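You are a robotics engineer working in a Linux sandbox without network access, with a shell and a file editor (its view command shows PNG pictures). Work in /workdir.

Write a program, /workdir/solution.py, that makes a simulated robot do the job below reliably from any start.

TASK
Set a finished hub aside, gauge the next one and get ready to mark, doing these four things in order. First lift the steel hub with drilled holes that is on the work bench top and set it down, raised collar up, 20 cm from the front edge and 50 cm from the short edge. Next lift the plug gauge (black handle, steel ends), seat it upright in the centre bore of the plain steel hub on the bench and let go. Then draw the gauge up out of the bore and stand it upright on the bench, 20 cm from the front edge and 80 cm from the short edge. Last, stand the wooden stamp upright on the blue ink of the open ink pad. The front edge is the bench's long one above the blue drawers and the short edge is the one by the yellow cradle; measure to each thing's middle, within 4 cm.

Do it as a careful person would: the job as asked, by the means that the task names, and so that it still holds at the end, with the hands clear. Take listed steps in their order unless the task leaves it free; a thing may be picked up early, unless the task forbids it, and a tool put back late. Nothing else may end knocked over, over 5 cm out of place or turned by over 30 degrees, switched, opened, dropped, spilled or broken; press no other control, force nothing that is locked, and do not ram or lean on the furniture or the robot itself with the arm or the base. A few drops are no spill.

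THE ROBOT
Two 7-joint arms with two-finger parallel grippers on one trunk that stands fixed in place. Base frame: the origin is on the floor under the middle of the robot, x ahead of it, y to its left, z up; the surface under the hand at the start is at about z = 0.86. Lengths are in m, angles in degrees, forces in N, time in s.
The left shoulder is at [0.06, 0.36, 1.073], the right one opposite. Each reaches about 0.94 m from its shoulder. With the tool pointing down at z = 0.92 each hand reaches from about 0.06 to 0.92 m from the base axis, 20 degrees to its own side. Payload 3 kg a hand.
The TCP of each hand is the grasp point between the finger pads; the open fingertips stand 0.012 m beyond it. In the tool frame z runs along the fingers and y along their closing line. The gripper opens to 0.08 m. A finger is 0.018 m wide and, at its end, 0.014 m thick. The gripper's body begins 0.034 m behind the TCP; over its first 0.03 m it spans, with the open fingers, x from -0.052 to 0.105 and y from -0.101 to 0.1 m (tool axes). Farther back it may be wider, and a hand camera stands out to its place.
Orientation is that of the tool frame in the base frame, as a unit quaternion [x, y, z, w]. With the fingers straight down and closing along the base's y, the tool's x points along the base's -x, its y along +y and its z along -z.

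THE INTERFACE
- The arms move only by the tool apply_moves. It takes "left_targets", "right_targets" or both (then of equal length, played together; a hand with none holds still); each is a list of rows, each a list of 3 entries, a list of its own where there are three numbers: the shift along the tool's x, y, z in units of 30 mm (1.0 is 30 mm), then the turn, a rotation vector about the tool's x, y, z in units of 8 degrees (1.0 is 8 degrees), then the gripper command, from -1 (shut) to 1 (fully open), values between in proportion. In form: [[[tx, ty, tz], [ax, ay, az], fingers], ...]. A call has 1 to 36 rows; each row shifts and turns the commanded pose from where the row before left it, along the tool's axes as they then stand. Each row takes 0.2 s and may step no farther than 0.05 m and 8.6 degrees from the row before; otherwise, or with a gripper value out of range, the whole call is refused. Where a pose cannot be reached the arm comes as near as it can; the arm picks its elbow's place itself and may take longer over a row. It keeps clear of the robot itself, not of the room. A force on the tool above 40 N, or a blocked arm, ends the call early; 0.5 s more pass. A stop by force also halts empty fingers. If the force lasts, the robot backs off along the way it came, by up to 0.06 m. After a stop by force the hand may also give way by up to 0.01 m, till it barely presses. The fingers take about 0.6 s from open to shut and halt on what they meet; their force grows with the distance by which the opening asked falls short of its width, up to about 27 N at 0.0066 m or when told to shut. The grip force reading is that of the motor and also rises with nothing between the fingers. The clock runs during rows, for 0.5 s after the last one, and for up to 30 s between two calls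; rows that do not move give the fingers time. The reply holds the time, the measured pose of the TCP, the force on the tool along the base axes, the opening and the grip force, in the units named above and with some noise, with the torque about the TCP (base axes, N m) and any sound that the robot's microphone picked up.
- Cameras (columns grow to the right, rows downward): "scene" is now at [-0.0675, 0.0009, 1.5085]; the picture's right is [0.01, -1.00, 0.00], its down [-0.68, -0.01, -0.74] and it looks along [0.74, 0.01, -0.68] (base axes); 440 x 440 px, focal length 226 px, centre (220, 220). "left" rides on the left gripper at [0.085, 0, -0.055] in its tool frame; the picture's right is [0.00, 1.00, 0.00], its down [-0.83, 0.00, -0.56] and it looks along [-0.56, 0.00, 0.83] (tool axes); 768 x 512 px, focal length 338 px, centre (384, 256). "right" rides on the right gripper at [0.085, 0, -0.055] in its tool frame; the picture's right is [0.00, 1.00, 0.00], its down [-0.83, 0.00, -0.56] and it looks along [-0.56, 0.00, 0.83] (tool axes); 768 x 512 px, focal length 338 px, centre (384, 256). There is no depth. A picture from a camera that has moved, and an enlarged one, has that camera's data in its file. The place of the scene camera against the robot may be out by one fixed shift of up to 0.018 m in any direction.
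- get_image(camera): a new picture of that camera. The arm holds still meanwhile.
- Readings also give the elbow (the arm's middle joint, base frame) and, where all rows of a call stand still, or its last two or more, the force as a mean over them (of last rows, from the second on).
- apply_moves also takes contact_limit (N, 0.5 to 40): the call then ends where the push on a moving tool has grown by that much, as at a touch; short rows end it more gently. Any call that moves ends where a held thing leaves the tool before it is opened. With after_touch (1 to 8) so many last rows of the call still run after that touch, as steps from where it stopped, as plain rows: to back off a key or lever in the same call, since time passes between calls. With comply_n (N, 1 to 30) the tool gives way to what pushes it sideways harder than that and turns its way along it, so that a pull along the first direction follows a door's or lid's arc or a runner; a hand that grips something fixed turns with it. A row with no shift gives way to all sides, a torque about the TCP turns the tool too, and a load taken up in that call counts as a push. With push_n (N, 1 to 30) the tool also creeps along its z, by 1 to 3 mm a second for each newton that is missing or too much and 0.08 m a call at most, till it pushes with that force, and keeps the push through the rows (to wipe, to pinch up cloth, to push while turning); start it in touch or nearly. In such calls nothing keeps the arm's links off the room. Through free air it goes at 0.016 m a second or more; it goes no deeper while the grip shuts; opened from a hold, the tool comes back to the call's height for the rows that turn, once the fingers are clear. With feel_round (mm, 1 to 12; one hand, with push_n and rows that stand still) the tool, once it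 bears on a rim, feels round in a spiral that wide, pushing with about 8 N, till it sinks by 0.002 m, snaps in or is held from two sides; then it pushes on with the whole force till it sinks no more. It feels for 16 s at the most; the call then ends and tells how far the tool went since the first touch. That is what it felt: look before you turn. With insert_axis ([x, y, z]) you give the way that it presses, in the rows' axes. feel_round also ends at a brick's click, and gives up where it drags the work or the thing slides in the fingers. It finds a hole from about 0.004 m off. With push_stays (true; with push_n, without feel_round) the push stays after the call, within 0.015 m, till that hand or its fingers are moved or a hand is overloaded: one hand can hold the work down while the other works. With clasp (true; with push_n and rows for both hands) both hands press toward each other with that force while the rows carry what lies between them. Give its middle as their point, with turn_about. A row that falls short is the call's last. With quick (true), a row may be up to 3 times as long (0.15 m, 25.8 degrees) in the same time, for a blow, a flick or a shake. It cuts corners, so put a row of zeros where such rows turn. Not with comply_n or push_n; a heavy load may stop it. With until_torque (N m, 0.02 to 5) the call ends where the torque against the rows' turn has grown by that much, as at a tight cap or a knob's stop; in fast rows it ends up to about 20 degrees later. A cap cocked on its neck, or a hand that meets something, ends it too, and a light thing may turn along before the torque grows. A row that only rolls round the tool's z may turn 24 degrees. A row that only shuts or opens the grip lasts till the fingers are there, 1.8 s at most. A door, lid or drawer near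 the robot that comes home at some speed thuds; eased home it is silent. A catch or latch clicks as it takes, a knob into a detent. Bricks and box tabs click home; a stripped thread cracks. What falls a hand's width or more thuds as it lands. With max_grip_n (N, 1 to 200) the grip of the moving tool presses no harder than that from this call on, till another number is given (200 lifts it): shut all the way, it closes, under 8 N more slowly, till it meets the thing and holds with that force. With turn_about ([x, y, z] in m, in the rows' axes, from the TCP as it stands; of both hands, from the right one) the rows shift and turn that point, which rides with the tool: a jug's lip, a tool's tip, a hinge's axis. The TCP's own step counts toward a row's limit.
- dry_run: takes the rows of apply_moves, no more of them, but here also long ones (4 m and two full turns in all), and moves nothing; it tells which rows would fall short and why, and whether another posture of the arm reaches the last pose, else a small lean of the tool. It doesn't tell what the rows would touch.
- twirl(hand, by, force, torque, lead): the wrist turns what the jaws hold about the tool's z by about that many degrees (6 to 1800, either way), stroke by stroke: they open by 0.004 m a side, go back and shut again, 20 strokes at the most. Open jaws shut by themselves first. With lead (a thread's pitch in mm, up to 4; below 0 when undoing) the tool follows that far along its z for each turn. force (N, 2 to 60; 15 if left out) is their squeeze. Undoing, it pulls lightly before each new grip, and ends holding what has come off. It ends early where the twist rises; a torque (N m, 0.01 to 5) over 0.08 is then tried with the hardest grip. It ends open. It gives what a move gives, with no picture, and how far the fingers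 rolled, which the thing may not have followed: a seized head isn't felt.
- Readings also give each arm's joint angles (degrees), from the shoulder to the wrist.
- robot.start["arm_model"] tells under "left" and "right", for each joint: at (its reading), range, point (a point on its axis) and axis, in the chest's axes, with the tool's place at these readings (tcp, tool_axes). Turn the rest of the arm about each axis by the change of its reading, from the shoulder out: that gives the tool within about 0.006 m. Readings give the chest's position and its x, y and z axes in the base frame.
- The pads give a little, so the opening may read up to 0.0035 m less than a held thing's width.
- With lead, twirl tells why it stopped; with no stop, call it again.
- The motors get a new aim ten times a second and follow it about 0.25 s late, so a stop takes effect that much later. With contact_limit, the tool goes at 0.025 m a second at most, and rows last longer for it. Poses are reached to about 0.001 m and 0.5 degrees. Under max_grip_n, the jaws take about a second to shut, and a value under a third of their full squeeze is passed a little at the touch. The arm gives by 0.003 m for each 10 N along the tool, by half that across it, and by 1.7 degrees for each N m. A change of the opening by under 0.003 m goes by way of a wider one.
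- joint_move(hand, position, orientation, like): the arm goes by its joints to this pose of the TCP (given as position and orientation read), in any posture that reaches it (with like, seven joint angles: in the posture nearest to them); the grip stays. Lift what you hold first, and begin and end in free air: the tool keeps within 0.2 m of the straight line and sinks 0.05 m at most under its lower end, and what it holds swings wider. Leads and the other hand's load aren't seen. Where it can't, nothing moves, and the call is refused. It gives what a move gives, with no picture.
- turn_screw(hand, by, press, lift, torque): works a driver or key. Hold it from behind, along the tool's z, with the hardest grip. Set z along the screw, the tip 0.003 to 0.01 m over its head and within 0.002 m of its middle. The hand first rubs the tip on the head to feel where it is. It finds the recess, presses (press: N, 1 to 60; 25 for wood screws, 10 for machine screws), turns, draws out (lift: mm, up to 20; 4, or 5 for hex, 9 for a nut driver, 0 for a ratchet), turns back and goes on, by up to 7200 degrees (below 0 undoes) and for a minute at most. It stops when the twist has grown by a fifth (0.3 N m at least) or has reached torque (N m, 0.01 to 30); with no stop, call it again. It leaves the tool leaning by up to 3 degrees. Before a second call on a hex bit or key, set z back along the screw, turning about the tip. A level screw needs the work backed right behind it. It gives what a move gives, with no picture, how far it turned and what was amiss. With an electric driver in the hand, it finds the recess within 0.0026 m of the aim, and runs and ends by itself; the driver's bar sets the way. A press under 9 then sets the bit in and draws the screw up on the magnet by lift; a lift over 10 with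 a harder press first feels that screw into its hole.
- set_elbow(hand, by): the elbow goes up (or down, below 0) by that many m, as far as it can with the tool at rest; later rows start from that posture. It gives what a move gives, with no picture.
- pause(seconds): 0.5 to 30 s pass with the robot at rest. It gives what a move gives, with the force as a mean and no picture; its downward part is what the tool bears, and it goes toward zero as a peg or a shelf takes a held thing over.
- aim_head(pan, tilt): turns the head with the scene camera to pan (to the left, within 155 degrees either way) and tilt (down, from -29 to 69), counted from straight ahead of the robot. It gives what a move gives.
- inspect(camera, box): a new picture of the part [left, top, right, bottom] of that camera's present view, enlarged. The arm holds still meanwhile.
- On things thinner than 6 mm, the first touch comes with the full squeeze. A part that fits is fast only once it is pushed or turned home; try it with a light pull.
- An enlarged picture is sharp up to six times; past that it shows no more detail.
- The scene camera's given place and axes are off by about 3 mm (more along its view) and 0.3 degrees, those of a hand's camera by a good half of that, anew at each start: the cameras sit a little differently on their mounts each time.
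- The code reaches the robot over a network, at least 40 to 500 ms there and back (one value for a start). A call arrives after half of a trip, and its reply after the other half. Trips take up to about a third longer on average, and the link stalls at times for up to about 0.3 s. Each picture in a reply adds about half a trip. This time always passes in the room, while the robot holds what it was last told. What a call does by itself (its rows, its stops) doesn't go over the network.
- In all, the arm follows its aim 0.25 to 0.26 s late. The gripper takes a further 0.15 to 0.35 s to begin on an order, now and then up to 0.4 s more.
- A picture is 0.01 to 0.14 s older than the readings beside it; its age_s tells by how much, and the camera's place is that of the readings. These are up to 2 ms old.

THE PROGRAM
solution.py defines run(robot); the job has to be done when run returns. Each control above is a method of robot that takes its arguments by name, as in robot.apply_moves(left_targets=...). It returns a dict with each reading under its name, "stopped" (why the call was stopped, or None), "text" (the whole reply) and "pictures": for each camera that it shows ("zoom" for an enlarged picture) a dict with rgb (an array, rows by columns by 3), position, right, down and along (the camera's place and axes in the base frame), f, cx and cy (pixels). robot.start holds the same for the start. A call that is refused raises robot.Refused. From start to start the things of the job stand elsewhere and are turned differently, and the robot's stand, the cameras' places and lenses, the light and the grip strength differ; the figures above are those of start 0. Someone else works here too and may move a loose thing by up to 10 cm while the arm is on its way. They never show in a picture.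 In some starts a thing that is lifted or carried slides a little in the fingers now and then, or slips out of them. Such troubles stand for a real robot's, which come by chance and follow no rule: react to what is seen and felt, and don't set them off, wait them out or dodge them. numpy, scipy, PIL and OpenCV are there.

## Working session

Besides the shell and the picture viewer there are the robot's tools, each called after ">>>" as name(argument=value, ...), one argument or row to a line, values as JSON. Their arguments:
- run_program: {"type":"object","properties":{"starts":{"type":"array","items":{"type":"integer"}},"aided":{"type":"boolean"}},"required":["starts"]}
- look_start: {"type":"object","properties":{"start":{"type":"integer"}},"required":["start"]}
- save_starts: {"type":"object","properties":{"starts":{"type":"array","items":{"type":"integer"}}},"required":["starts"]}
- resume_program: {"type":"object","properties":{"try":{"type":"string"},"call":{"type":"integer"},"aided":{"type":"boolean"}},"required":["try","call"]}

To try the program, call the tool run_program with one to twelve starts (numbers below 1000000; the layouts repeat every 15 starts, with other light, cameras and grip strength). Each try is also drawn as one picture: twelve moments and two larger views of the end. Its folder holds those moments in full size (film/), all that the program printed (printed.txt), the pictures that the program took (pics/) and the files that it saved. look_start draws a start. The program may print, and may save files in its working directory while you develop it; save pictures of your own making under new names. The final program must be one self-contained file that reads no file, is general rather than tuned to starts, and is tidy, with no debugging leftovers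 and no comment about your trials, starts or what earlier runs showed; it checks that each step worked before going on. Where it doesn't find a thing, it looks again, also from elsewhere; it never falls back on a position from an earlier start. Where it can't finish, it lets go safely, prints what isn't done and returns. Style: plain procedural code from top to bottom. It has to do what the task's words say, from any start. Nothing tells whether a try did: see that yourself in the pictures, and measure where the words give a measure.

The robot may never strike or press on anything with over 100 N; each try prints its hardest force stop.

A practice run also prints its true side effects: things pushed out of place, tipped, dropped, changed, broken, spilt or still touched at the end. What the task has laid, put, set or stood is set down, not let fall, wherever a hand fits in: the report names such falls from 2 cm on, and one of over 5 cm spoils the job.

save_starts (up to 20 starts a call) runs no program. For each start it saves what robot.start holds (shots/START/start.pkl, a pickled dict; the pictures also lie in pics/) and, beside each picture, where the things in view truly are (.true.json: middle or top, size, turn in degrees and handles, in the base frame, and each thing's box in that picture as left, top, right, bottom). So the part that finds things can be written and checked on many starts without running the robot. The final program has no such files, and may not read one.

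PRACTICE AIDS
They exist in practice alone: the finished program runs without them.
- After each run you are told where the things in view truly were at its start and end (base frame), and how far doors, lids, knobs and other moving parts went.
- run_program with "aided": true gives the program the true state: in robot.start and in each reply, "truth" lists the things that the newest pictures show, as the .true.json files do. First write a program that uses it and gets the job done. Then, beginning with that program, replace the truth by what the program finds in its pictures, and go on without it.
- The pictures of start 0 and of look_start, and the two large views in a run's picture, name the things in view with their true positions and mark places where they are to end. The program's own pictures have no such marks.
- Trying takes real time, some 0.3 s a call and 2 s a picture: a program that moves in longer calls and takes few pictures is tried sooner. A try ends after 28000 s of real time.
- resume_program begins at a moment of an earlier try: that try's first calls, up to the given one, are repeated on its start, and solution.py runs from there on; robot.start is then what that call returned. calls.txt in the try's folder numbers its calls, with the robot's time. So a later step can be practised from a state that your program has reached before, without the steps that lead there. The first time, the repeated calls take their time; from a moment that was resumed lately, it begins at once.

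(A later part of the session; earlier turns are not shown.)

```bash
cd /workdir && cat src/p4_paths.py src/p6_plans.py
```

```text
# ---------------------------------------------------------------- paths and their rating

TOOL_DOWN = np.diag([-1.0, 1.0, -1.0])
TRAVEL_Z = BENCH_Z + 0.29
MARGIN = 0.04

# Spheres (x, y, z, radius) in the tool frame that cover the hand, its camera and the wrist.
HAND_SPHERES = np.array([(0, y, -0.064, 0.034) for y in np.linspace(-0.072, 0.072, 5)]
                        + [(-0.026, 0, -0.06, 0.027), (0.05, 0, -0.07, 0.022), (0.085, 0, -0.058, 0.026),
                           (0, 0, -0.12, 0.05), (0, 0, -0.17, 0.055), (0, 0, -0.22, 0.06)])
FINGER_SPHERES = np.array([(0, side * y, z, radius) for side in (1, -1)
                           for y, z, radius in ((0.047, 0.001, 0.011), (0.058, -0.022, 0.013))])

# Spheres in each thing's own frame. The hub's reach below it by as much as the arm sags under it.
SPHERES = {
    "hub": np.vstack([np.column_stack([circle(0.079, 0.002, 20), np.full(20, 0.017)]),
                      np.column_stack([circle(0.055, 0.004, 10), np.full(10, 0.018)]),
                      np.column_stack([circle(0.022, 0.016, 6), np.full(6, 0.02)])]),
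    "gauge": np.array([(0, 0, 0.018, 0.025), (0, 0, 0.055, 0.014), (0, 0, 0.085, 0.014), (0, 0, 0.125, 0.025)]),
    "stamp": np.array([(0.015, 0, 0.014, 0.021), (-0.015, 0, 0.014, 0.021), (0, 0, 0.061, 0.018)]),
    "ink": np.column_stack([box_corners((-0.035, 0, 0.035), np.linspace(-0.09, 0.09, 7), (-0.02,)),
                            np.full(21, 0.022)]),
}


def tool_rotation(way, lean, spin=0.0):
    """Fingers down, leaning toward a direction, with the camera behind them unless spun."""
    return turn(UP, way) @ turn((0, 1, 0), -lean) @ turn(UP, spin) @ TOOL_DOWN


def other_hand(hand):
    return HANDS[1 - HANDS.index(hand)]


def rest_pose(hand):
    return np.array([0.38, 0.56 if hand == "left" else -0.56, 1.25]), tool_rotation(0, 0)


def shifted(pose, shift):
    return pose[0] + shift, pose[1]


def compose(pose, inner):
    return pose[0] + pose[1] @ inner[0], pose[1] @ inner[1]


def inverse(pose):
    return -pose[1].T @ pose[0], pose[1].T


def placed(spheres, pose):
    return np.column_stack([pose[0] + spheres[:, :3] @ pose[1].T, spheres[:, 3]])


def eased(count):
    """Fractions of the way for that many rows, gentle at both ends."""
    run = np.arange(1, count + 1) / count
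    return run - 0.7 * np.sin(2 * np.pi * run) / (2 * np.pi)


def pose_numbers(arm, pose):
    """Position, lean and spin, with the spin unwound the way that the last joint allows."""
    down = pose[1][:, 2]
    lean = unit(np.cross(-UP, down)) * np.radians(angle_between(-UP, down))
    level = Rotation.from_rotvec(-lean).as_matrix() @ pose[1] @ TOOL_DOWN
    middle = bearing(pose[0] - 0.2 * down - arm["points"][0]) + arm["middle_spin"]
    spin = middle + (bearing(level[:, 0]) - middle + 180) % 360 - 180
    return np.array([*pose[0], *lean, np.radians(spin)])


def line(arm, start, goal, step=0.028):
    """A path, as a list of poses, straight from one pose to another."""
    first, last = pose_numbers(arm, start), pose_numbers(arm, goal)
    change = last - first
    degrees = np.degrees(np.linalg.norm(change[3:6]) + abs(change[6]))
    count = int(np.ceil(max(np.linalg.norm(change[:3]) / step, degrees / 4.9, 1)))
    numbers = first + eased(count)[:, None] * change
    rotations = (Rotation.from_rotvec(numbers[:, 3:6]) * Rotation.from_rotvec(numbers[:, 6:] * UP)).as_matrix()
    return list(zip(numbers[:, :3], rotations @ TOOL_DOWN))


def lines(arm, poses, step=0.028):
    return [pose for start, goal in zip(poses, poses[1:]) for pose in line(arm, start, goal, step)]


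def swing(start, pivot, axis, angles, shifts=0.0):
    """A path that turns the tool rigidly about an axis through a pivot."""
    turns = Rotation.from_rotvec(np.outer(np.radians(angles), unit(axis))).as_matrix()
    return list(zip(pivot + turns @ (start[0] - pivot) + shifts, turns @ start[1]))


def travel_path(arm, start, goal):
    """Up, over and down, for an empty hand."""
    if flat_distance(start[0], goal[0]) < 0.03 and angle_between(start[1][:, 0], goal[1][:, 0]) < 12:
        return line(arm, start, goal)
    high = []
    for position, rotation in (start, goal):
        rise = max(TRAVEL_Z - position[2], 0.0)
        inward = unit((arm["points"][0] - position) * (1, 1, 0))
        stretch = max(flat_distance(position, arm["points"][0]) - 0.7, 0.0)
        high.append((position + rise * UP + min(stretch, 0.6 * rise) * inward, rotation))
    return lines(arm, [start, *high, goal])


def carry_path(start, middle, goal, spin, rise, detour):
    """A level carry that takes the load's middle to a goal and turns it about the vertical."""
    way = goal - middle
    aside = detour * unit(np.cross(UP, way))
    run = eased(int(np.ceil(max((np.linalg.norm(way) + 1.5 * abs(detour)) / 0.018, abs(spin) / 3.5, 2))))
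    shifts = np.outer(run, way * (1, 1, 0)) + np.outer(np.sin(np.pi * run), aside) + rise * UP
    lift = [shifted(start, share * rise * UP) for share in eased(int(np.ceil(abs(rise) / 0.012)))]
    path = lift + swing(start, middle, UP, run * spin, shifts)
    drop = way[2] - rise
    return path + [shifted(path[-1], share * drop * UP) for share in eased(int(np.ceil(abs(drop) / 0.012)))]


def raising_path(start, thing, spin):
    """A path that tips a lying thing upright over the edge of its foot and turns it about the vertical."""
    origin, axis = thing[0], thing[1][:, 2]
    hinge = unit(np.cross(axis, UP))
    edge = origin + 0.023 * np.cross(axis, hinge)
    path = []
    for share in eased(int(np.hypot(100, spin) / 3.5)):
        turned = turn(UP, share * spin) @ turn(hinge, share * angle_between(axis, UP))
        path.append((edge + turned @ (start[0] - edge) + 0.01 * min(3 * share, 1) * UP, turned @ start[1]))
    return path


def read_arm(start, hand):
    """The arm's kinematic model in the base frame."""
    model = start["arm_model"][hand]
    chest, axes = np.array(start["chest position"]), np.array(start["chest axes"])
    limits = np.radians(model["range"])
    joint_axes = unit(np.array(model["axis"]) @ axes)
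    tool = Rotation.from_matrix((np.array(model["tool_axes"]) @ axes).T).as_matrix()
    return {"at": np.radians(model["at"]), "limits": limits, "axes": joint_axes,
            "points": chest + np.array(model["point"]) @ axes, "tcp": chest + np.array(model["tcp"]) @ axes,
            "tool": tool, "middle_spin": -np.degrees(limits[6].mean()) * np.sign(joint_axes[6] @ tool[:, 2])}


def arm_frames(arm, angles):
    """Joint axes, points on them and the tool's pose for many sets of joint angles."""
    rotation, shift = np.tile(np.eye(3), (len(angles), 1, 1)), np.zeros((len(angles), 3))
    axes, points = [], []
    for joint in range(7):
        axes.append(rotation @ arm["axes"][joint])
        points.append(rotation @ arm["points"][joint] + shift)
        step = Rotation.from_rotvec(axes[-1] * (angles[:, joint, None] - arm["at"][joint])).as_matrix()
        rotation, shift = step @ rotation, (step @ (shift - points[-1])[..., None])[..., 0] + points[-1]
    return np.stack(axes, 1), np.stack(points, 1), rotation @ arm["tcp"] + shift, rotation @ arm["tool"]


def track(arm, angles, position, rotation):
    """Joint angles that follow the tool to the next pose, the joints' points and the miss."""
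    low, high = arm["limits"].T + np.radians([[2, 2, 2, 26, 2, 2, 2], [-2] * 7])
    for iteration in range(4):
        axes, points, tcp, tool = arm_frames(arm, angles)
        twist = 0.5 * np.cross(tool, rotation, axis=1).sum(2)
        error = np.hstack([position - tcp, 0.2 * twist])
        if iteration == 3:
            return angles, points, np.linalg.norm(error, axis=1)
        jacobian = np.concatenate([np.cross(axes, tcp[:, None] - points), 0.2 * axes], 2)
        weights = np.clip(np.minimum(angles - low, high - angles) / 0.25, 0.1, 1)[..., None] * jacobian
        normal = jacobian.transpose(0, 2, 1) @ weights + 2e-5 * np.eye(6)
        change = (weights @ np.linalg.solve(normal, error[..., None]))[..., 0]
        angles = np.clip(angles + np.clip(change, -0.3, 0.3), low, high)


def thing_spheres(job, ignore):
    parts = [placed(SPHERES[name.split()[-1]], (thing["origin"], thing["rotation"]))
             for name, thing in job["things"].items() if name not in ignore]
    return np.vstack(parts + [np.zeros((0, 4))])


def clearance(job, centres, others):
    """Distance from points to the mapped obstacles and to a set of spheres."""
    cells = np.moveaxis((centres - MAP_LOW) / CELL - 0.5, -1, 0)
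    distance = ndimage.map_coordinates(job["field"], cells, order=1, mode="nearest")
    if len(others):
        squares = ((centres ** 2).sum(-1)[..., None] - 2 * centres @ others[:, :3].T
                   + (others[:, :3] ** 2).sum(1))
        distance = np.minimum(distance, (np.sqrt(np.maximum(squares, 0)) - others[:, 3]).min(-1))
    return distance


def rate(job, hand, paths, angles, ignore=(), loads=None):
    """A cost for each path from reach, joint limits and clearance, and the joints at its end.

    A cost of 100 or more means a collision, one of 1000 or more a pose out of reach.
    """
    arm = job["arms"][hand]
    others = np.vstack([thing_spheres(job, ignore), placed(HAND_SPHERES, rest_pose(other_hand(hand)))])
    spheres = np.tile(np.vstack([HAND_SPHERES, FINGER_SPHERES]), (len(paths), 1, 1))
    if loads is not None:
        spheres = np.concatenate([spheres, loads], 1)
    radii = np.hstack([np.full((len(paths), 3), 0.075), spheres[..., 3]])
    body = 3 + len(HAND_SPHERES)
    angles = np.broadcast_to(angles, (len(paths), 7))
    room, slack, miss = np.ones(radii.shape), np.full((len(paths), 7), np.pi), np.zeros(len(paths))
    for index in range(1, max(map(len, paths)) + 2, 2):
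        position, rotation = (np.array(part) for part in zip(*[path[min(index, len(path) - 1)] for path in paths]))
        angles, points, error = track(arm, angles, position, rotation)
        forearm = points[:, 4:5] + np.array([0, 0.3, 0.6])[:, None] * (points[:, 3:4] - points[:, 4:5])
        centres = np.concatenate([forearm, position[:, None] + spheres[..., :3] @ rotation.transpose(0, 2, 1)], 1)
        distance = clearance(job, centres, others)
        distance[:, :body] = np.minimum(distance[:, :body], centres[:, :body, 2] - BENCH_Z + 0.015)
        room, miss = np.minimum(room, distance - radii), np.maximum(miss, error)
        limits = arm["limits"].T + np.radians([[0, 0, 0, 20, 0, 0, 0], [0] * 7])
        slack = np.minimum(slack, np.minimum(angles - limits[0], limits[1] - angles))
    margin = np.where(np.arange(radii.shape[1]) < body, MARGIN, MARGIN / 2)
    costs = (8 * (np.maximum(1 - room / margin, 0) ** 2).sum(1) + 100 * (room.min(1) < -0.006)
             + 4 * (np.maximum(1 - slack / np.radians(28), 0) ** 2).sum(1) + 1000 * (miss > 0.004))
    return costs, angles



# ---------------------------------------------------------------- choosing grasps and routes

OVER_COLLAR = 0.047

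# Extra height and sideways detour of a carry.
ROUTES = [(0, 0), (0, 0.07), (0, -0.07), (0, 0.15), (0, -0.15), (0.035, 0), (0.08, 0), (0.15, 0)]


def thing_pose(job, name):
    return job["things"][name]["origin"], job["things"][name]["rotation"]


def upright(job, name):
    return job["things"][name]["rotation"][2, 2] > 0.9


def grip_point(job, name):
    origin, rotation = thing_pose(job, name)
    return origin + GRIPS[name]["height"] * rotation[:, 2]


def beneath(job, name):
    """The things on or in which a thing may be resting."""
    ends = (job["things"][name]["origin"], grip_point(job, name))
    return [other for other in ("drilled hub", "plain hub", "ink") if other in job["things"] and other != name
            and min(flat_distance(end, job["things"][other]["origin"]) for end in ends) < HUB_RADIUS + 0.015]


def backed_off(pose):
    """The pose from which the hand comes at a grasp, and from which it sees the thing."""
    lean = angle_between(pose[1][:, 2], -UP)
    return shifted(pose, -(0.08 + lean / 700) * pose[1][:, 2])


def grasp_options(job, hand, name):
    """Grasps of a thing, each with a cost. A lying one is gripped from its top end."""
    origin, rotation = thing_pose(job, name)
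    if upright(job, name):
        radial, leans = bearing(origin - job["arms"][hand]["points"][0]), GRIPS[name]["leans"]
        tools = [(tool_rotation(radial + way, lean), abs(way) / 60 + 4 * abs(lean - leans[0]) / np.ptp(leans))
                 for way, lean in itertools.product(range(-105, 106, 15), leans)]
    else:
        tools = [(tool_rotation(bearing(-rotation[:, 2]), lean, spin), abs(lean - 40) / 20)
                 for lean, spin in itertools.product(range(0, 51, 10), (0, 180))]
    point = grip_point(job, name)
    return [{"hand": hand, "grasp": (point, tool), "middle": origin, "cost": cost,
             "held": compose(inverse((point, tool)), (origin, rotation))} for tool, cost in tools]


def cheapest(options, costs):
    for option, cost in zip(options, costs):
        option["cost"] += cost
    return sorted([option for option in options if option["cost"] < 100], key=lambda option: option["cost"])


def best_grasps(job, hand, name):
    arm = job["arms"][hand]
    options = grasp_options(job, hand, name)
    for option in options:
        hover = backed_off(option["grasp"])
        option["approach"] = travel_path(arm, job["aim"][hand], hover) + line(arm, hover, option["grasp"])
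    costs, angles = rate(job, hand, [option["approach"] for option in options], joint_angles(job, hand),
                         [name, *beneath(job, name)])
    return cheapest([dict(option, angles=end) for option, end in zip(options, angles)], costs)


def rate_routes(job, name, routes, ignore):
    if not routes:
        return []
    loads = np.array([placed(SPHERES[name.split()[-1]], route["held"]) for route in routes])
    costs, _ = rate(job, routes[0]["hand"], [route["carry"] + route["ending"] for route in routes],
                    np.array([route["angles"] for route in routes]), [name, *beneath(job, name), *ignore], loads)
    return cheapest(routes, costs)


def best_carries(job, name, starts, target):
    """Routes from some starts to above a target, cheapest first.

    A target has its place, the things that it lies on or in, the height from which to set down,
    and for a thing that is to be aligned, the direction of its long side.
    """
    routes = []
    on_hub = any(other.endswith("hub") for other in beneath(job, name))
    height = max(target["place"][2] + target["above"], BENCH_Z + OVER_COLLAR * on_hub)
    for start in starts:
        spins = [(spin, abs(spin) / 60) for spin in range(-120, 121, 20)]
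        if "along" in target:
            square = target["along"] - bearing((start["grasp"][1] @ start["held"][1])[:, 0])
            spins = [(spin + off, abs(spin) / 120 + abs(off) / 8) for spin in (square % 180, square % 180 - 180)
                     for off in (0, -12, 12)]
        for (spin, cost), (extra, detour) in itertools.product(spins, ROUTES):
            path = carry_path(start["grasp"], start["middle"], target["place"] + target["above"] * UP,
                              spin, max(height - start["middle"][2], 0) + extra, detour)
            routes.append(dict(start, carry=path, ending=[shifted(path[-1], -target["above"] * UP)] * 2,
                               cost=start["cost"] + cost + 40 * extra + 6 * abs(detour)))
    return rate_routes(job, name, routes, target["on"])


def best_raisings(job, name, starts):
    """Ways to tip a lying thing upright from some starts, cheapest first."""
    routes = []
    for start, spin in itertools.product(starts, range(-180, 181, 20)):
        path = raising_path(start["grasp"], thing_pose(job, name), spin)
        routes.append(dict(start, spin=spin, carry=path, ending=[shifted(path[-1], -0.015 * UP)] * 2,
                           cost=start["cost"] + abs(spin) / 60))
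    return rate_routes(job, name, routes, [])


def plan_transfer(job, name, target):
    """The best hand, grasp and route that take a thing to a target or, if it lies, raise it; or None."""
    plans, standing = [], upright(job, name)
    for hand in HANDS:
        ends = [grip_point(job, name), target["place"]] if standing else [grip_point(job, name)]
        if max(flat_distance(end, job["arms"][hand]["points"][0]) for end in ends) < 0.95:
            grasps = best_grasps(job, hand, name)
            if standing:
                routes = best_carries(job, name, grasps[:6], target) or best_carries(job, name, grasps[6:30], target)
            else:
                routes = best_raisings(job, name, grasps)
            plans += list({id(route["grasp"]): route for route in routes[::-1]}.values())
    for plan in sorted(plans, key=lambda plan: plan["cost"])[:12]:
        park(job, other_hand(plan["hand"]))
        if in_reach(job, plan["hand"], plan["approach"] + plan["carry"] + plan["ending"]):
            return plan
    return None


def bench_target(job, name, wish, reach):
    """A target on the bench, near a wished place, where a thing has room."""
    steps = np.linspace(-reach, reach, 15)
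    spots = level_grid(wish[0] + steps, wish[1] + steps, 0.0).reshape(-1, 3)
    away = np.linalg.norm((spots - wish)[:, :2], axis=1)
    spheres = SPHERES[name.split()[-1]]
    room = (clearance(job, spots[:, None] + spheres[:, :3], thing_spheres(job, [name])) - spheres[:, 3]).min(1)
    merit = np.minimum(room, min(reach, 0.05)) - 0.4 * away - (away > reach + 1e-6) - ~over_bench(job["bench"], spots, 0.08)
    return {"place": spots[np.argmax(merit)], "on": [], "above": 0.054 if name.endswith("hub") else 0.026}
```

```bash
cd /workdir && cat src/p5_robot.py src/p7_steps.py
```

```text
# ---------------------------------------------------------------- moving and looking

# Left position, right position and lean: one view of the bench's front, three for stereo.
SURVEY = [((0.38, 0.56, 1.25), (0.38, -0.27, 1.25), -12),
          ((0.43, 0.36, 1.27), (0.43, -0.23, 1.27), 24),
          ((0.47, 0.28, 1.32), (0.47, -0.31, 1.32), 24),
          ((0.50, 0.36, 1.37), (0.50, -0.23, 1.37), 24)]


def measured(job, hand):
    reading = job["reading"]
    return np.array(reading[hand + "_position"]), Rotation.from_quat(reading[hand + "_orientation"]).as_matrix()


def joint_angles(job, hand):
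    return np.radians(job["reading"][hand + "_joint angles"])


def finger_gap(job, hand):
    return job["reading"][hand + "_finger_gap"]


def still_held(job):
    hand, grip = job["held"]["hand"], GRIPS[job["held"]["name"]]
    squeezing = grip["hold"] == OPEN or job["reading"][hand + "_grip_force"] > 5
    return squeezing and abs(finger_gap(job, hand) - grip["gap"]) < 0.007


def check_grip(job):
    if job["held"] and not still_held(job):
        job["reading"] = job["robot"].pause(seconds=1.0)
        if not still_held(job):
            name, job["held"] = job["held"]["name"], None
            raise Trouble(f"the {name} is not in the fingers")


def rows_along(start, path, grip):
    rows = []
    for pose in path:
        shift, rotation = compose(inverse(start), pose)
        rows.append([(shift / 0.03).tolist(),
                     (Rotation.from_matrix(rotation).as_rotvec(degrees=True) / 8).tolist(), grip])
        start = pose
    return rows


def follow(job, paths, **options):
    """Move the hands along their paths. Returns whether a touch ended the move."""
    soft = "comply_n" in options or "push_n" in options
    length = max(map(len, paths.values()))
    for first in range(0, length, 36):
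        parts = {hand: (path + path[-1:] * (length - len(path)))[first:first + 36] for hand, path in paths.items()}
        rows = {hand + "_targets": rows_along(job["aim"][hand], part, job["grip"][hand])
                for hand, part in parts.items()}
        job["reading"] = job["robot"].apply_moves(**rows, **options)
        stopped = job["reading"]["stopped"]
        reached = {hand: measured(job, hand) for hand in parts}
        goals = {hand: part[-1] for hand, part in parts.items()}
        astray = not soft and any(np.linalg.norm(reached[hand][0] - goal[0]) > 0.025
                                  or Rotation.from_matrix(reached[hand][1].T @ goal[1]).magnitude() > np.radians(5)
                                  for hand, goal in goals.items())
        job["aim"].update(reached if stopped or astray or soft else goals)
        check_grip(job)
        if stopped and "as much as was asked" in stopped:
            return True
        if stopped or astray:
            raise Trouble(stopped or "a hand fell short of its pose")
    return False


def move(job, hand, goal, step=0.028, **options):
    return follow(job, {hand: line(job["arms"][hand], job["aim"][hand], goal, step) + [goal]}, **options)


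def move_exactly(job, hand, goal, step=0.028, **options):
    """Move from where the hand is measured to be, which takes out what it has fallen short by."""
    job["aim"][hand] = measured(job, hand)
    return move(job, hand, goal, step, **options)


def creep(job, hand, path, push, **options):
    """Play a short path while the tool creeps down until it pushes that hard; up if the push is below 0."""
    way = job["aim"][hand][1].T @ UP * -np.sign(push)
    follow(job, {hand: path}, push_n=abs(push), insert_axis=way.tolist(), **options)


def set_grip(job, hand, grip):
    if job["grip"][hand] != grip:
        job["grip"][hand] = grip
        follow(job, {hand: [job["aim"][hand]]})


def borne_weight(job, hand):
    job["reading"] = job["robot"].pause(seconds=0.5)
    return -job["reading"][hand + "_mean force"][2]


def in_reach(job, hand, path):
    """The robot's own verdict on a path from where the hand is."""
    picked = [path[i] for i in np.unique(np.linspace(0, len(path) - 1, 34).round().astype(int))]
    try:
        reply = job["robot"].dry_run(**{hand + "_targets": rows_along(job["aim"][hand], picked, job["grip"][hand])})
    except job["robot"].Refused:
        return True
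    return "short" not in reply["text"]


def park(job, hand):
    """Take an empty hand out of the way, and untwist the arm if its shoulder has wound up."""
    arm, rest = job["arms"][hand], rest_pose(hand)
    if np.linalg.norm(job["aim"][hand][0] - rest[0]) > 0.01:
        follow(job, {hand: travel_path(arm, job["aim"][hand], rest)})
        if abs(joint_angles(job, hand)[2]) > np.radians(60):
            try:
                job["reading"] = job["robot"].joint_move(
                    hand=hand, position=rest[0].tolist(), like=np.degrees(arm["at"]).tolist(),
                    orientation=Rotation.from_matrix(rest[1]).as_quat().tolist())
                job["aim"][hand] = measured(job, hand)
            except job["robot"].Refused:
                print(f"The {hand} arm keeps its posture.")


def take_view(job, hand):
    picture = job["robot"].get_image(camera=hand)["pictures"][hand]
    return make_view(picture, finger_gap(job, hand), job["lens"][hand])


def find(name, views, middle, reach, floors):
    if name.endswith("hub"):
        hubs = [hub for hub in find_hubs(views, middle, reach) if (hub["holes"] > 0.2) == (name == "drilled hub")]
        return dict(hubs[0], rotation=np.eye(3)) if hubs else None
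    if name == "ink":
        return find_ink(views, middle, reach)
    return (find_gauge if name == "gauge" else find_stamp)(views, middle, reach, floors)


def find_again(job, name, view):
    """Find a thing anew in a view; returns how far it is from where it was thought to be."""
    known = job["things"][name]
    found = find(name, [view], known["origin"], 0.14, known.get("floors", ON_BENCH))
    if found is None:
        raise Trouble(f"the {name} is not in sight where it was")
    job["things"][name] = found
    return flat_distance(found["origin"], known["origin"])


def survey_views(job, offset):
    views = {hand: [] for hand in HANDS}
    for *positions, lean in SURVEY:
        goals = [(np.add(position, offset), tool_rotation(0, lean)) for position in positions]
        follow(job, {hand: line(job["arms"][hand], job["aim"][hand], goal) + [goal]
                     for hand, goal in zip(HANDS, goals)})
        for hand in HANDS:
            views[hand].append(take_view(job, hand))
    return views


def survey(job, wanted):
    """Look over the bench with both hands, from other places too if a wanted thing is missing."""
    job["things"] = {}
    for offset in ((0, 0, 0), (-0.06, -0.1, -0.03), (0.06, 0.1, 0.02)):
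        views = survey_views(job, offset)
        if "field" not in job:
            for hand in HANDS:
                job["lens"][hand].update(calibrate_lens(views[hand], job["lens"][hand]))
                views[hand] = [make_view(view["picture"], view["gap"], job["lens"][hand]) for view in views[hand]]
        job["bench"] = job.get("bench") or find_bench([views[hand][0] for hand in HANDS])
        for name in THINGS:
            floors = FLOORS.get(name) if name in job["handled"] else ON_BENCH
            found = job["things"].get(name) or find(name, views["left"] + views["right"], on_bench((0.7, 0)), 0.7, floors)
            if found:
                job["things"][name] = found
        points = [confirmed(stereo_points(views[hand][2], views[hand][1::2]), views[hand][2],
                            views[hand][:1] + views[other]) for hand, other in zip(HANDS, HANDS[::-1])]
        job["field"] = distance_field(height_map(np.vstack(points), thing_spheres(job, ())))
        if job["bench"] and all(name in job["things"] for name in wanted):
            return
    missing = [name for name in wanted if name not in job["things"]]
    raise Trouble("not found: " + (", ".join(missing) or "the bench's edges"))



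# ---------------------------------------------------------------- handling

def between_pads(tool, thing):
    """A round thing's pose in the tool frame once the pads have centred and squared it."""
    origin, rotation = compose(inverse(tool), thing)
    swung = turn_onto(rotation[:, 2], rotation[:, 2] * (1, 0, 1))
    return (swung @ origin) * (1, 0, 1), swung @ rotation


def held_pose(job):
    return compose(job["aim"][job["held"]["hand"]], job["held"]["pose"])


def close_in(job, name, plan):
    """Come at a thing, looking at it twice on the way, and grip it. False if it has been moved."""
    hand, hover = plan["hand"], backed_off(plan["grasp"])
    planned_axis = thing_pose(job, name)[1][:, 2]
    follow(job, {hand: travel_path(job["arms"][hand], job["aim"][hand], hover) + [hover]})
    for share in (0.45, 0.0):
        find_again(job, name, take_view(job, hand))
        grasp = (grip_point(job, name), plan["grasp"][1])
        if (flat_distance(grasp[0], plan["grasp"][0]) > 0.015
                or angle_between(thing_pose(job, name)[1][:, 2], planned_axis) > 12):
            move(job, hand, hover)
            return False
        if share:
            move_exactly(job, hand, shifted(grasp, share * (hover[0] - plan["grasp"][0])), 0.015)
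    set_grip(job, hand, -GRIPS[name]["hold"])
    job["handled"].add(name)
    if move_exactly(job, hand, grasp, 0.006, contact_limit=8):
        raise Trouble(f"the fingers met something on their way to the {name}")
    job["held"] = {"hand": hand, "name": name, "pose": between_pads(measured(job, hand), thing_pose(job, name))}
    set_grip(job, hand, GRIPS[name]["hold"])
    return True


def pick_up(job, name, target_of):
    """Grip a thing so that the hand can take it to its target; a lying one is stood up first.

    Returns that hand.
    """
    for _ in range(6):
        plan = plan_transfer(job, name, target_of())
        if plan is None:
            raise Trouble(f"no clear way to move the {name}")
        if close_in(job, name, plan):
            hand = plan["hand"]
            if upright(job, name):
                return hand
            follow(job, {hand: raising_path(job["aim"][hand], held_pose(job), plan["spin"])})
            check_standing(job, hand, name, put_aside(job), 0.05)
    raise Trouble(f"the {name} does not stay in place")


def carry(job, target, short=0.0):
    """Take the held thing to just above a target, or that far short of it."""
    hand, name = job["held"]["hand"], job["held"]["name"]
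    start = {"hand": hand, "grasp": job["aim"][hand], "angles": joint_angles(job, hand),
             "held": job["held"]["pose"], "middle": held_pose(job)[0], "cost": 0.0}
    for route in best_carries(job, name, [start], target)[:8]:
        if in_reach(job, hand, route["carry"] + route["ending"]):
            path = [pose for pose in route["carry"] if flat_distance(pose[0], route["carry"][-1][0]) >= short]
            follow(job, {hand: path + path[-1:]})
            return
    raise Trouble(f"no clear way to carry the {name}")


def look_at_held(job):
    """Measure how the gauge or the stamp sits in the fingers; gives the view with it masked."""
    hand, name = job["held"]["hand"], job["held"]["name"]
    view = take_view(job, hand)
    fit, hulls = (fit_held_gauge, gauge_hulls) if name == "gauge" else (fit_held_stamp, stamp_hulls)
    pose, score = fit(view, *compose(view["pose"], job["held"]["pose"]))
    if score < 0.25:
        raise Trouble(f"the {name} is not seen in the fingers")
    job["held"]["pose"] = compose(inverse(view["pose"]), pose)
    covered = cv2.dilate(silhouette(view, hulls(*pose)), np.ones((9, 9)))
    view = make_view(view["picture"], view["gap"], job["lens"][hand])
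    view["free"] *= 1 - covered
    return view


def standing_at(job, place, spin=0.0):
    """The tool's pose in which the held thing stands upright at a place."""
    rotation = held_pose(job)[1]
    return compose((place, turn(UP, spin) @ turn_onto(rotation[:, 2], UP) @ rotation), inverse(job["held"]["pose"]))


def lower(job, place):
    """Lower the held thing onto a place until it is borne. Returns how far above it that was."""
    hand, name = job["held"]["hand"], job["held"]["name"]
    for _ in range(2):
        if not move(job, hand, standing_at(job, place - 0.014 * UP), 0.003, contact_limit=GRIPS[name]["touch"]):
            raise Trouble(f"nothing bears the {name}")
        if held_pose(job)[0][2] < place[2] + 0.012:
            break
    return held_pose(job)[0][2] - place[2]


def set_down(job, target, spin=0.0):
    """Level the held thing above a target, lower it until it is borne, and let go."""
    hand, name = job["held"]["hand"], job["held"]["name"]
    move(job, hand, standing_at(job, target["place"] + target["above"] * UP, spin), 0.01)
    if lower(job, target["place"]) > 0.018:
        raise Trouble(f"the {name} met something on its way down")
    let_go(job, hand)


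def put_aside(job):
    """Stand the held thing on the nearest free part of the bench. Returns that place."""
    target = bench_target(job, job["held"]["name"], held_pose(job)[0], 0.21)
    carry(job, target)
    set_down(job, target)
    return target["place"]


def let_go(job, hand):
    """Release the grip and draw the hand back, so that it sees what it has left."""
    held, job["held"] = job["held"], None
    if held:
        set_grip(job, hand, -GRIPS[held["name"]]["hold"])
        follow(job, {hand: [job["aim"][hand]] * 2})
    move(job, hand, shifted(backed_off(job["aim"][hand]), 0.015 * UP), 0.01)
    set_grip(job, hand, OPEN)


def check_standing(job, hand, name, place, tolerance):
    """Look whether a thing that was let go stands at a place. Returns the view."""
    floor = place[2] - BENCH_Z
    job["things"][name] = {"origin": place, "rotation": np.eye(3), "floors": [(floor, floor)]}
    view = take_view(job, hand)
    if find_again(job, name, view) > tolerance or not upright(job, name):
        raise Trouble(f"the {name} does not stand where it should")
    return view


# ---------------------------------------------------------------- the four steps

SAFE_PULL = 15.0


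def set_hub_aside(job):
    def target_of():
        return bench_target(job, "drilled hub", bench_point(job["bench"], 0.2, 0.5), 0.02)

    hand = pick_up(job, "drilled hub", target_of)
    target = target_of()
    move(job, hand, shifted(job["aim"][hand], target["above"] * UP), 0.005)
    if borne_weight(job, hand) < 22:
        raise Trouble("the hub does not hang on the hand")
    carry(job, target)
    set_down(job, target)
    check_standing(job, hand, "drilled hub", target["place"], 0.018)


def bore_target(job):
    return {"place": job["things"]["plain hub"]["origin"], "on": ["plain hub"], "above": OVER_COLLAR}


def plug_height(job):
    return held_pose(job)[0][2] - BENCH_Z


def in_bore(job):
    """Whether the held gauge's plug is inside the plain hub's bore."""
    hub = job["things"].get("plain hub")
    return bool(hub) and plug_height(job) < 0.031 and flat_distance(held_pose(job)[0], hub["origin"]) < 0.015


def rocking(job):
    """A path that rocks the held gauge round a narrow cone about its foot, which undoes a wedge."""
    foot = held_pose(job)[0]
    level = standing_at(job, foot)
    leans = 1.5 * np.sqrt(np.sin(np.linspace(0, np.pi, 20)[1:-1]))
    return [swing(level, foot, heading(60 * index), [lean])[0] for index, lean in enumerate(leans)] + [level]


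def draw_up(job, hand):
    """Raise the gauge above the collar, out of the bore with no more pull than the pads can bear."""
    pull, wedged = 7.0, False
    for _ in range(12):
        if not in_bore(job):
            move(job, hand, standing_at(job, on_bench(held_pose(job)[0], OVER_COLLAR)), 0.008)
            return
        before = plug_height(job)
        if wedged:
            creep(job, hand, rocking(job), 2 - pull)
        else:
            creep(job, hand, [job["aim"][hand]] * 6, -pull, comply_n=1)
        spare = SAFE_PULL + job["reading"][hand + "_wrist_force"][2]
        stalled = plug_height(job) - before < 0.004
        wedged = stalled and spare < 3 and not wedged
        if stalled:
            pull = float(np.clip(pull + spare, 5, SAFE_PULL))
    raise Trouble("the gauge sticks in the bore")


def stand_gauge(job, wish, reach):
    """Lift the gauge, from the bore or the bench, and stand it on the bench near a wished place."""
    hand = pick_up(job, "gauge", lambda: bench_target(job, "gauge", wish, reach))
    target = bench_target(job, "gauge", wish, reach)
    if in_bore(job):
        draw_up(job, hand)
    carry(job, target)
    look_at_held(job)
    set_down(job, target)
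    check_standing(job, hand, "gauge", target["place"], 0.018)


def look_at_bore(job, hand):
    """Hold the gauge beside the plain hub's collar and measure both. Returns the bore's place."""
    for _ in range(4):
        target = bore_target(job)
        if flat_distance(held_pose(job)[0], target["place"]) > 0.1:
            carry(job, target, 0.08)
        side, fingers = job["aim"][hand][1][:, 1], job["aim"][hand][1][:, 2]
        aside = 0.066 * side * np.sign(side @ (held_pose(job)[0] - target["place"]))
        place = target["place"] + target["above"] * UP + aside - 0.085 * fingers * (1, 1, 0)
        move(job, hand, standing_at(job, place), 0.012)
        view = look_at_held(job)
        if find_again(job, "plain hub", view) < 0.03:
            return fit_bore(view, job["things"]["plain hub"]["origin"])
    raise Trouble("the plain hub does not stay in place")


def try_bore(job, hand, place):
    """Lower the gauge into the bore, taken to be at that place, rocking it in where it wedges."""
    for height in (0.042, 0.038):
        if move_exactly(job, hand, standing_at(job, place + height * UP), 0.012, contact_limit=4):
            return
    move(job, hand, shifted(job["aim"][hand], -0.044 * UP), 0.003, contact_limit=8, comply_n=1)
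    for _ in range(4):
        if in_bore(job) and plug_height(job) > 0.003:
            creep(job, hand, rocking(job), 10)


def gauge_the_hub(job):
    if upright(job, "gauge") and plan_transfer(job, "gauge", bore_target(job)) is None:
        stand_gauge(job, bench_point(job["bench"], 0.33, 0.82), 0.07)
    hand = pick_up(job, "gauge", lambda: bore_target(job))
    draw_up(job, hand)
    for radius, first in ((0.0015, 0), (0.0015, 60), (0.003, 30)):
        bore = look_at_bore(job, hand)
        draw_up(job, hand)
        for nudge in [np.zeros(3)] + [radius * heading(first + way) for way in (0, 120, 240)]:
            try_bore(job, hand, bore + nudge)
            height = plug_height(job)
            if height <= 0.003:
                let_go(job, hand)
                check_standing(job, hand, "gauge", bore, 0.005)
                return
            draw_up(job, hand)
            if not 0.031 < height < 0.037:
                break
    raise Trouble("the gauge does not go into the bore")


def put_gauge_back(job):
    stand_gauge(job, bench_point(job["bench"], 0.2, 0.8), 0.02)


def ink_target(job):
    origin, rotation = thing_pose(job, "ink")
    return {"place": origin, "on": ["ink"], "above": 0.018, "along": bearing(rotation[:, 0])}


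def ink_the_stamp(job):
    hand = pick_up(job, "stamp", lambda: ink_target(job))
    for _ in range(4):
        carry(job, ink_target(job))
        moved = find_again(job, "ink", look_at_held(job))
        target = ink_target(job)
        askew = (target["along"] - bearing(held_pose(job)[1][:, 0]) + 90) % 180 - 90
        if moved < 0.02 and abs(askew) < 25:
            break
    else:
        raise Trouble("the ink pad does not stay in place")
    set_down(job, target, askew - np.clip(askew, -10, 10))
    find_again(job, "ink", check_standing(job, hand, "stamp", target["place"], 0.03))
    origin, rotation = compose(inverse(thing_pose(job, "ink")), thing_pose(job, "stamp"))
    corners = origin + (box_corners((-1, 1), (-1, 1), (0,)) * STAMP_BASE) @ rotation.T
    if np.any(np.abs(corners[:, :2]) > np.array(INK_SIZE) / 2):
        raise Trouble("the stamp is not wholly on the ink")


def clear_hands(job):
    """Set down whatever is held, open the fingers and take the hands away."""
    for put_down in (put_aside, lambda job: lower(job, on_bench(held_pose(job)[0]))):
        try:
            if job["held"] and not (job["held"]["name"] == "gauge" and in_bore(job)):
                put_down(job)
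        except (Trouble, job["robot"].Refused) as trouble:
            print("While setting down:", trouble)
    for hand in sorted(HANDS, key=lambda hand: not job["held"] or job["held"]["hand"] != hand):
        try:
            if job["held"] or job["grip"][hand] == SHUT or job["aim"][hand][0][2] < BENCH_Z + 0.16:
                let_go(job, hand)
            park(job, hand)
        except (Trouble, job["robot"].Refused) as trouble:
            print("While drawing back:", trouble)


STEPS = [("set the drilled hub aside", set_hub_aside, ["drilled hub"]),
         ("seat the gauge in the plain hub", gauge_the_hub, ["gauge", "plain hub"]),
         ("stand the gauge on the bench", put_gauge_back, ["gauge", "plain hub"]),
         ("stand the stamp on the ink", ink_the_stamp, ["stamp", "ink"])]


def run(robot):
    start = robot.start
    job = {"robot": robot, "reading": start, "held": None, "things": {}, "handled": set(),
           "grip": dict.fromkeys(HANDS, OPEN), "arms": {hand: read_arm(start, hand) for hand in HANDS}}
    job["aim"] = {hand: (measured(job, hand)[0], job["arms"][hand]["tool"]) for hand in HANDS}
    job["lens"] = {hand: new_lens(start["pictures"][hand], job["aim"][hand]) for hand in HANDS}
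    for number, (label, step, needed) in enumerate(STEPS):
        for attempt in range(6):
            try:
                if attempt or any(name not in job["things"] for name in needed):
                    survey(job, needed)
                step(job)
                break
            except (Trouble, robot.Refused) as trouble:
                print(f"Trying to {label}: {trouble}")
                clear_hands(job)
        else:
            print("Not done:", "; ".join(label for label, _, _ in STEPS[number:]))
            return
    clear_hands(job)
    print("All four steps are done.")
```

```bash
cd /workdir && cat dev/mock.py dev/log.py dev/build.sh
```

```text
exec(open('/workdir/dev/load.py').read())
import os
TN={'drilled hub':'drilled steel hub','plain hub':'plain steel hub','gauge':'bore plug gauge','stamp':'rubber stamp'}
class Mock:
    class Refused(Exception): pass
    def __init__(s,n):
        s.n=n; s.start=pickle.load(open(f'/workdir/shots/{n}/start.pkl','rb')); s.t=0; s.calls=0
        s.arms={h:read_arm(s.start,h) for h in HANDS}; s.q={h:np.radians(s.start[h+'_joint angles']) for h in HANDS}
        s.pose={h:(np.array(s.start[h+'_position']),s.arms[h]['tool']) for h in HANDS}; s.g={h:1 for h in HANDS}; s.held=None; s.world=None; s.hook=None
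    def read(s,stopped=None):
        r={'t':s.t,'stopped':stopped,'text':''}
        for h in HANDS:
            hd=s.held if s.held and s.held[0]==h else None; w={'drilled hub':29,'gauge':8,'stamp':.6}[hd[1]] if hd else 0
            r.update({h+'_position':s.pose[h][0].tolist(),h+'_orientation':Rotation.from_matrix(s.pose[h][1]).as_quat().tolist(),h+'_joint angles':np.degrees(s.q[h]).tolist(),
              h+'_finger_gap':GRIPS[hd[1]]['gap'] if hd else 0.04*(s.g[h]+1),h+'_grip_force':25 if s.g[h]<0 else 0,h+'_wrist_force':[0,0,-w],h+'_mean force':[0,0,-w]})
        return r
    def pause(s,seconds): s.t+=seconds; return s.read()
    def dry_run(s,**k): return {'text':'every row'}
    def joint_move(s,hand,**k): s.q[hand]=np.radians(s.start[hand+'_joint angles']); [s.step(hand) for _ in range(20)]; return s.read()
    def step(s,h):
        q,_,e=track(s.arms[h],s.q[h][None],s.pose[h][0][None],s.pose[h][1][None]); s.q[h]=q[0]; return e[0]
    def apply_moves(s,**k):
        s.calls+=1; s.t+=0.6
        for h in HANDS:
            rows=k.get(h+'_targets',[]); worst=0; assert len(rows)<=36
            for sh,ro,g in rows:
                assert np.linalg.norm(sh)*0.03<=0.05 and np.linalg.norm(ro)*8<=8.6,(sh,ro)
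                s.t+=0.2; s.pose[h]=compose(s.pose[h],(np.array(sh)*0.03,Rotation.from_rotvec(np.array(ro)*8,degrees=True).as_matrix()))
                if 'push_n' in k: s.pose[h]=shifted(s.pose[h],s.pose[h][1]@k['insert_axis']*0.002)
                worst=max(worst,s.step(h))
                if g!=s.g[h]:
                    s.g[h]=g
                    if s.held and s.held[0]==h: s.held=None
                    else:
                        for n in GRIPS:
                            o,R=s.world[n]
                            if g==GRIPS[n]['hold'] and np.linalg.norm(o+GRIPS[n]['height']*R[:,2]-s.pose[h][0])<0.006: s.held=(h,n,compose(inverse(s.pose[h]),(o,R)))
                if s.held and s.held[0]==h:
                    n=s.held[1]; s.world[n]=compose(s.pose[h],s.held[2]); o=s.world[n][0]
                    floor=BENCH_Z+(0.014 if n=='stamp' and flat_distance(o,s.world['ink'][0])<0.03 else 0)
                    if o[2]<floor-1e-4 and 'contact_limit' in k:
                        s.pose[h]=shifted(s.pose[h],(floor-o[2])*UP); s.world[n]=compose(s.pose[h],s.held[2]); return s.read('as much as was asked')
            if worst>0.006: print('   (miss',round(worst,3),h,')')
        if s.hook: s.hook(s)
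        return s.read()
_real_survey=survey
def survey(job,wanted):
    m=job['robot']; cache=f'/workdir/data/map{m.n}.pkl'
    if 'field' not in job:
        if not os.path.exists(cache) or os.environ.get('FRESH'):
            global survey_views
            V,_,lens=_sv(m.n); keep=survey_views; j=dict(job,lens=lens,field=None); survey_views=lambda job,offset:dict(zip(HANDS,V)); _real_survey(j,THINGS); survey_views=keep
            pickle.dump({k:j[k] for k in ('field','bench','things')},open(cache,'wb'))
        job.update(pickle.load(open(cache,'rb')))
        m.world=m.world or {n:(t['origin'],t['rotation']) for n,t in job['things'].items()}
    for *positions,lean in SURVEY:
        follow(job,{h:line(job['arms'][h],job['aim'][h],(np.array(p),tool_rotation(0,lean))) for h,p in zip(HANDS,positions)})
    job['things']={n:{'origin':o,'rotation':R} for n,(o,R) in m.world.items()}
_sv=survey_views
def take_view(job,hand): return None
def look_at_held(job): return None
def fit_bore(view,origin): return origin
def find_again(job,name,view):
    o,R=job['robot'].world[name]; d=flat_distance(o,job['things'][name]['origin']); job['things'][name]={'origin':o,'rotation':R}; return d
_pt=plan_transfer
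def plan_transfer(job,name,target):
    p=_pt(job,name,target)
    if VERBOSE: print('   PLAN',name,p and f"{p['hand']} cost {p['cost']:.1f} lean {angle_between(p['grasp'][1][:,2],-UP):.0f} spin {p.get('spin')}")
    return p
VERBOSE=True
if __name__=='__main__' and len(sys.argv)>1 and sys.argv[1].isdigit():
    for n in map(int,sys.argv[1:]):
        t0=time.time(); m=Mock(n); print('start',n); run(m); print('  t',round(m.t),'calls',m.calls,'cpu',round(time.time()-t0))


# ================= dev logging (not part of the final program)
import pickle as _pk, builtins as _b, time as _time
def _log(*a):
    with open('log.txt', 'a') as f: _b.print(*a, file=f)
def print(*a):
    _log('SAY', *a); _b.print(*a)
_run = run
class _Spy:
    def __init__(self, robot):
        self.r = robot; self.start = robot.start; self.Refused = robot.Refused; self.truth = {}; self.n = 0; self.calls = 0; self.t = 0
        self.see(robot.start, quiet=True)
    def see(self, reply, quiet=False):
        for t in reply.get('truth', []):
            k = t['name'] + ('_top' if 'top' in t else '')
            if k not in ('drilled steel hub', 'plain steel hub', 'bore plug gauge', 'rubber stamp', 'ink pad_top'): continue
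            v = (t.get('centre', t.get('top')), t.get('yaw'), t.get('tilt'))
            o = self.truth.get(k)
            if o and not quiet and (np.linalg.norm(np.subtract(o[0], v[0])) > 0.0015 or abs((o[2] or 0) - (v[2] or 0)) > 1): _log('      TRUTH', k, o, '->', v)
            self.truth[k] = v
    def __getattr__(self, name):
        def call(**k):
            reply = getattr(self.r, name)(**k); self.calls += 1
            if name == 'get_image':
                self.n += 1; self.see(reply)
                h = k['camera']
                if _JOB and 'field' in _JOB[0]:
                    _pk.dump(dict(picture=reply['pictures'][h], truth=dict(self.truth), lens=_JOB[0]['lens'][h], gap=finger_gap(_JOB[0], h), held=_JOB[0]['held'], things=_JOB[0]['things']), open(f'v{self.n:02d}.pkl', 'wb'))
            elif name == 'dry_run':
                if 'every row' not in reply['text']: _log('      dry:', reply['text'][:230])
            else:
                self.t = reply['t']
                if name == 'joint_move': _log('   JM', k['hand'], reply['t'], reply[k['hand'] + '_position'], reply[k['hand'] + '_joint angles'], reply['text'][:150])
                for h in HANDS:
                    if h + '_targets' in k and len([x for x in k if 'targets' in x]) == 1 or name == 'pause' and _JOB[0]['held'] and _JOB[0]['held']['hand'] == h:
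                        _log(f"   #{self.calls} t={reply['t']} {h[0]} n={len(k.get(h+'_targets',[]))} {k.get('contact_limit','')}{' P%s'%k['push_n'] if 'push_n' in k else ''}{' C' if 'comply_n' in k else ''} {np.round(np.array(reply[h+'_position'])*1000,1)} F{np.round(reply.get(h+'_mean force', reply[h+'_wrist_force']),1)} gap {reply[h+'_finger_gap']*1000:.1f} N{reply[h+'_grip_force']:.0f} {_short(reply['stopped'])}", [(x, reply[x]) for x in reply if 'sound' in x or 'hear' in x] or '')
            return reply
        return call
_JOB = []
def _short(t): return '' if not t else 'TOUCH' + t.split()[3] if 'as much as was asked' in t else 'STOP ' + t[:110]
_fit_bore = fit_bore
def fit_bore(view, origin):
    b = _fit_bore(view, origin); tr = _JOB[0]['robot'].truth.get('plain steel hub')
    _log('  BORE', np.round(b * 1000, 1), 'err', np.round((b[:2] - tr[0][:2]) * 1000, 1) if tr else ''); return b
_TN = {'drilled hub': 'drilled steel hub', 'plain hub': 'plain steel hub', 'gauge': 'bore plug gauge', 'stamp': 'rubber stamp', 'ink': 'ink pad_top'}
_survey = survey
def survey(job, wanted):
    _JOB[:] = [job]
    _survey(job, wanted)
    _log('SURVEY', {n: (np.round(t['origin'][:2], 3).tolist(), round(float(t['rotation'][2, 2]), 1), round(t['score'], 2)) for n, t in job['things'].items()}, np.round(job['bench']['corner'], 3))
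    _pk.dump({k: v for k, v in job.items() if k not in ('robot',)}, open(f"job{job['robot'].n:02d}.pkl", 'wb'))
_find_again = find_again
def find_again(job, name, view):
    d = _find_again(job, name, view); t = job['things'][name]; tr = job['robot'].truth.get(_TN[name])
    _log(f"  SEE v{job['robot'].n:02d} {name} {np.round(t['origin'], 4)} moved {d*1000:.1f} score {t['score']:.2f}", 'err', np.round((t['origin'][:2] - tr[0][:2]) * 1000, 1) if tr else '')
    return d
_look_at_held = look_at_held
def look_at_held(job):
    before = job['held']['pose']; v = _look_at_held(job); after = job['held']['pose']; n = job['held']['name']
    a, b = compose(v['pose'], before), compose(v['pose'], after); tr = job['robot'].truth.get(_TN[n])
    _log(f"  HELD v{job['robot'].n:02d} {n} shift {np.round((b[0]-a[0])*1000,1)} tilt {angle_between(b[1][:,2],UP):.1f}", 'err', np.round((b[0] + b[1][:, 2] * (0.07 if n == 'gauge' else 0.039) - tr[0]) * 1000, 1) if tr else '', tr)
    return v
_plan_transfer = plan_transfer
def plan_transfer(job, name, target):
    p = _plan_transfer(job, name, target)
    _log('PLAN', name, p and f"{p['hand']} cost {p['cost']:.1f} lean {angle_between(p['grasp'][1][:,2],-UP):.0f} cam {bearing(p['grasp'][1][:,0]):.0f} q{np.round(np.degrees(p['angles'])).astype(int)}")
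    return p
def run(robot):
    np.set_printoptions(suppress=True, linewidth=200)
    spy = _Spy(robot); t0 = _time.process_time(); _run(spy); _log('CPU', round(_time.process_time() - t0)); _log('END t', spy.t, 'calls', spy.calls, 'pics', spy.n)
#!/bin/bash
cd /workdir; cat src/p*.py > solution.py; [ "$1" = final ] || cat dev/log.py >> solution.py; python -m py_compile solution.py && wc -l solution.py
```

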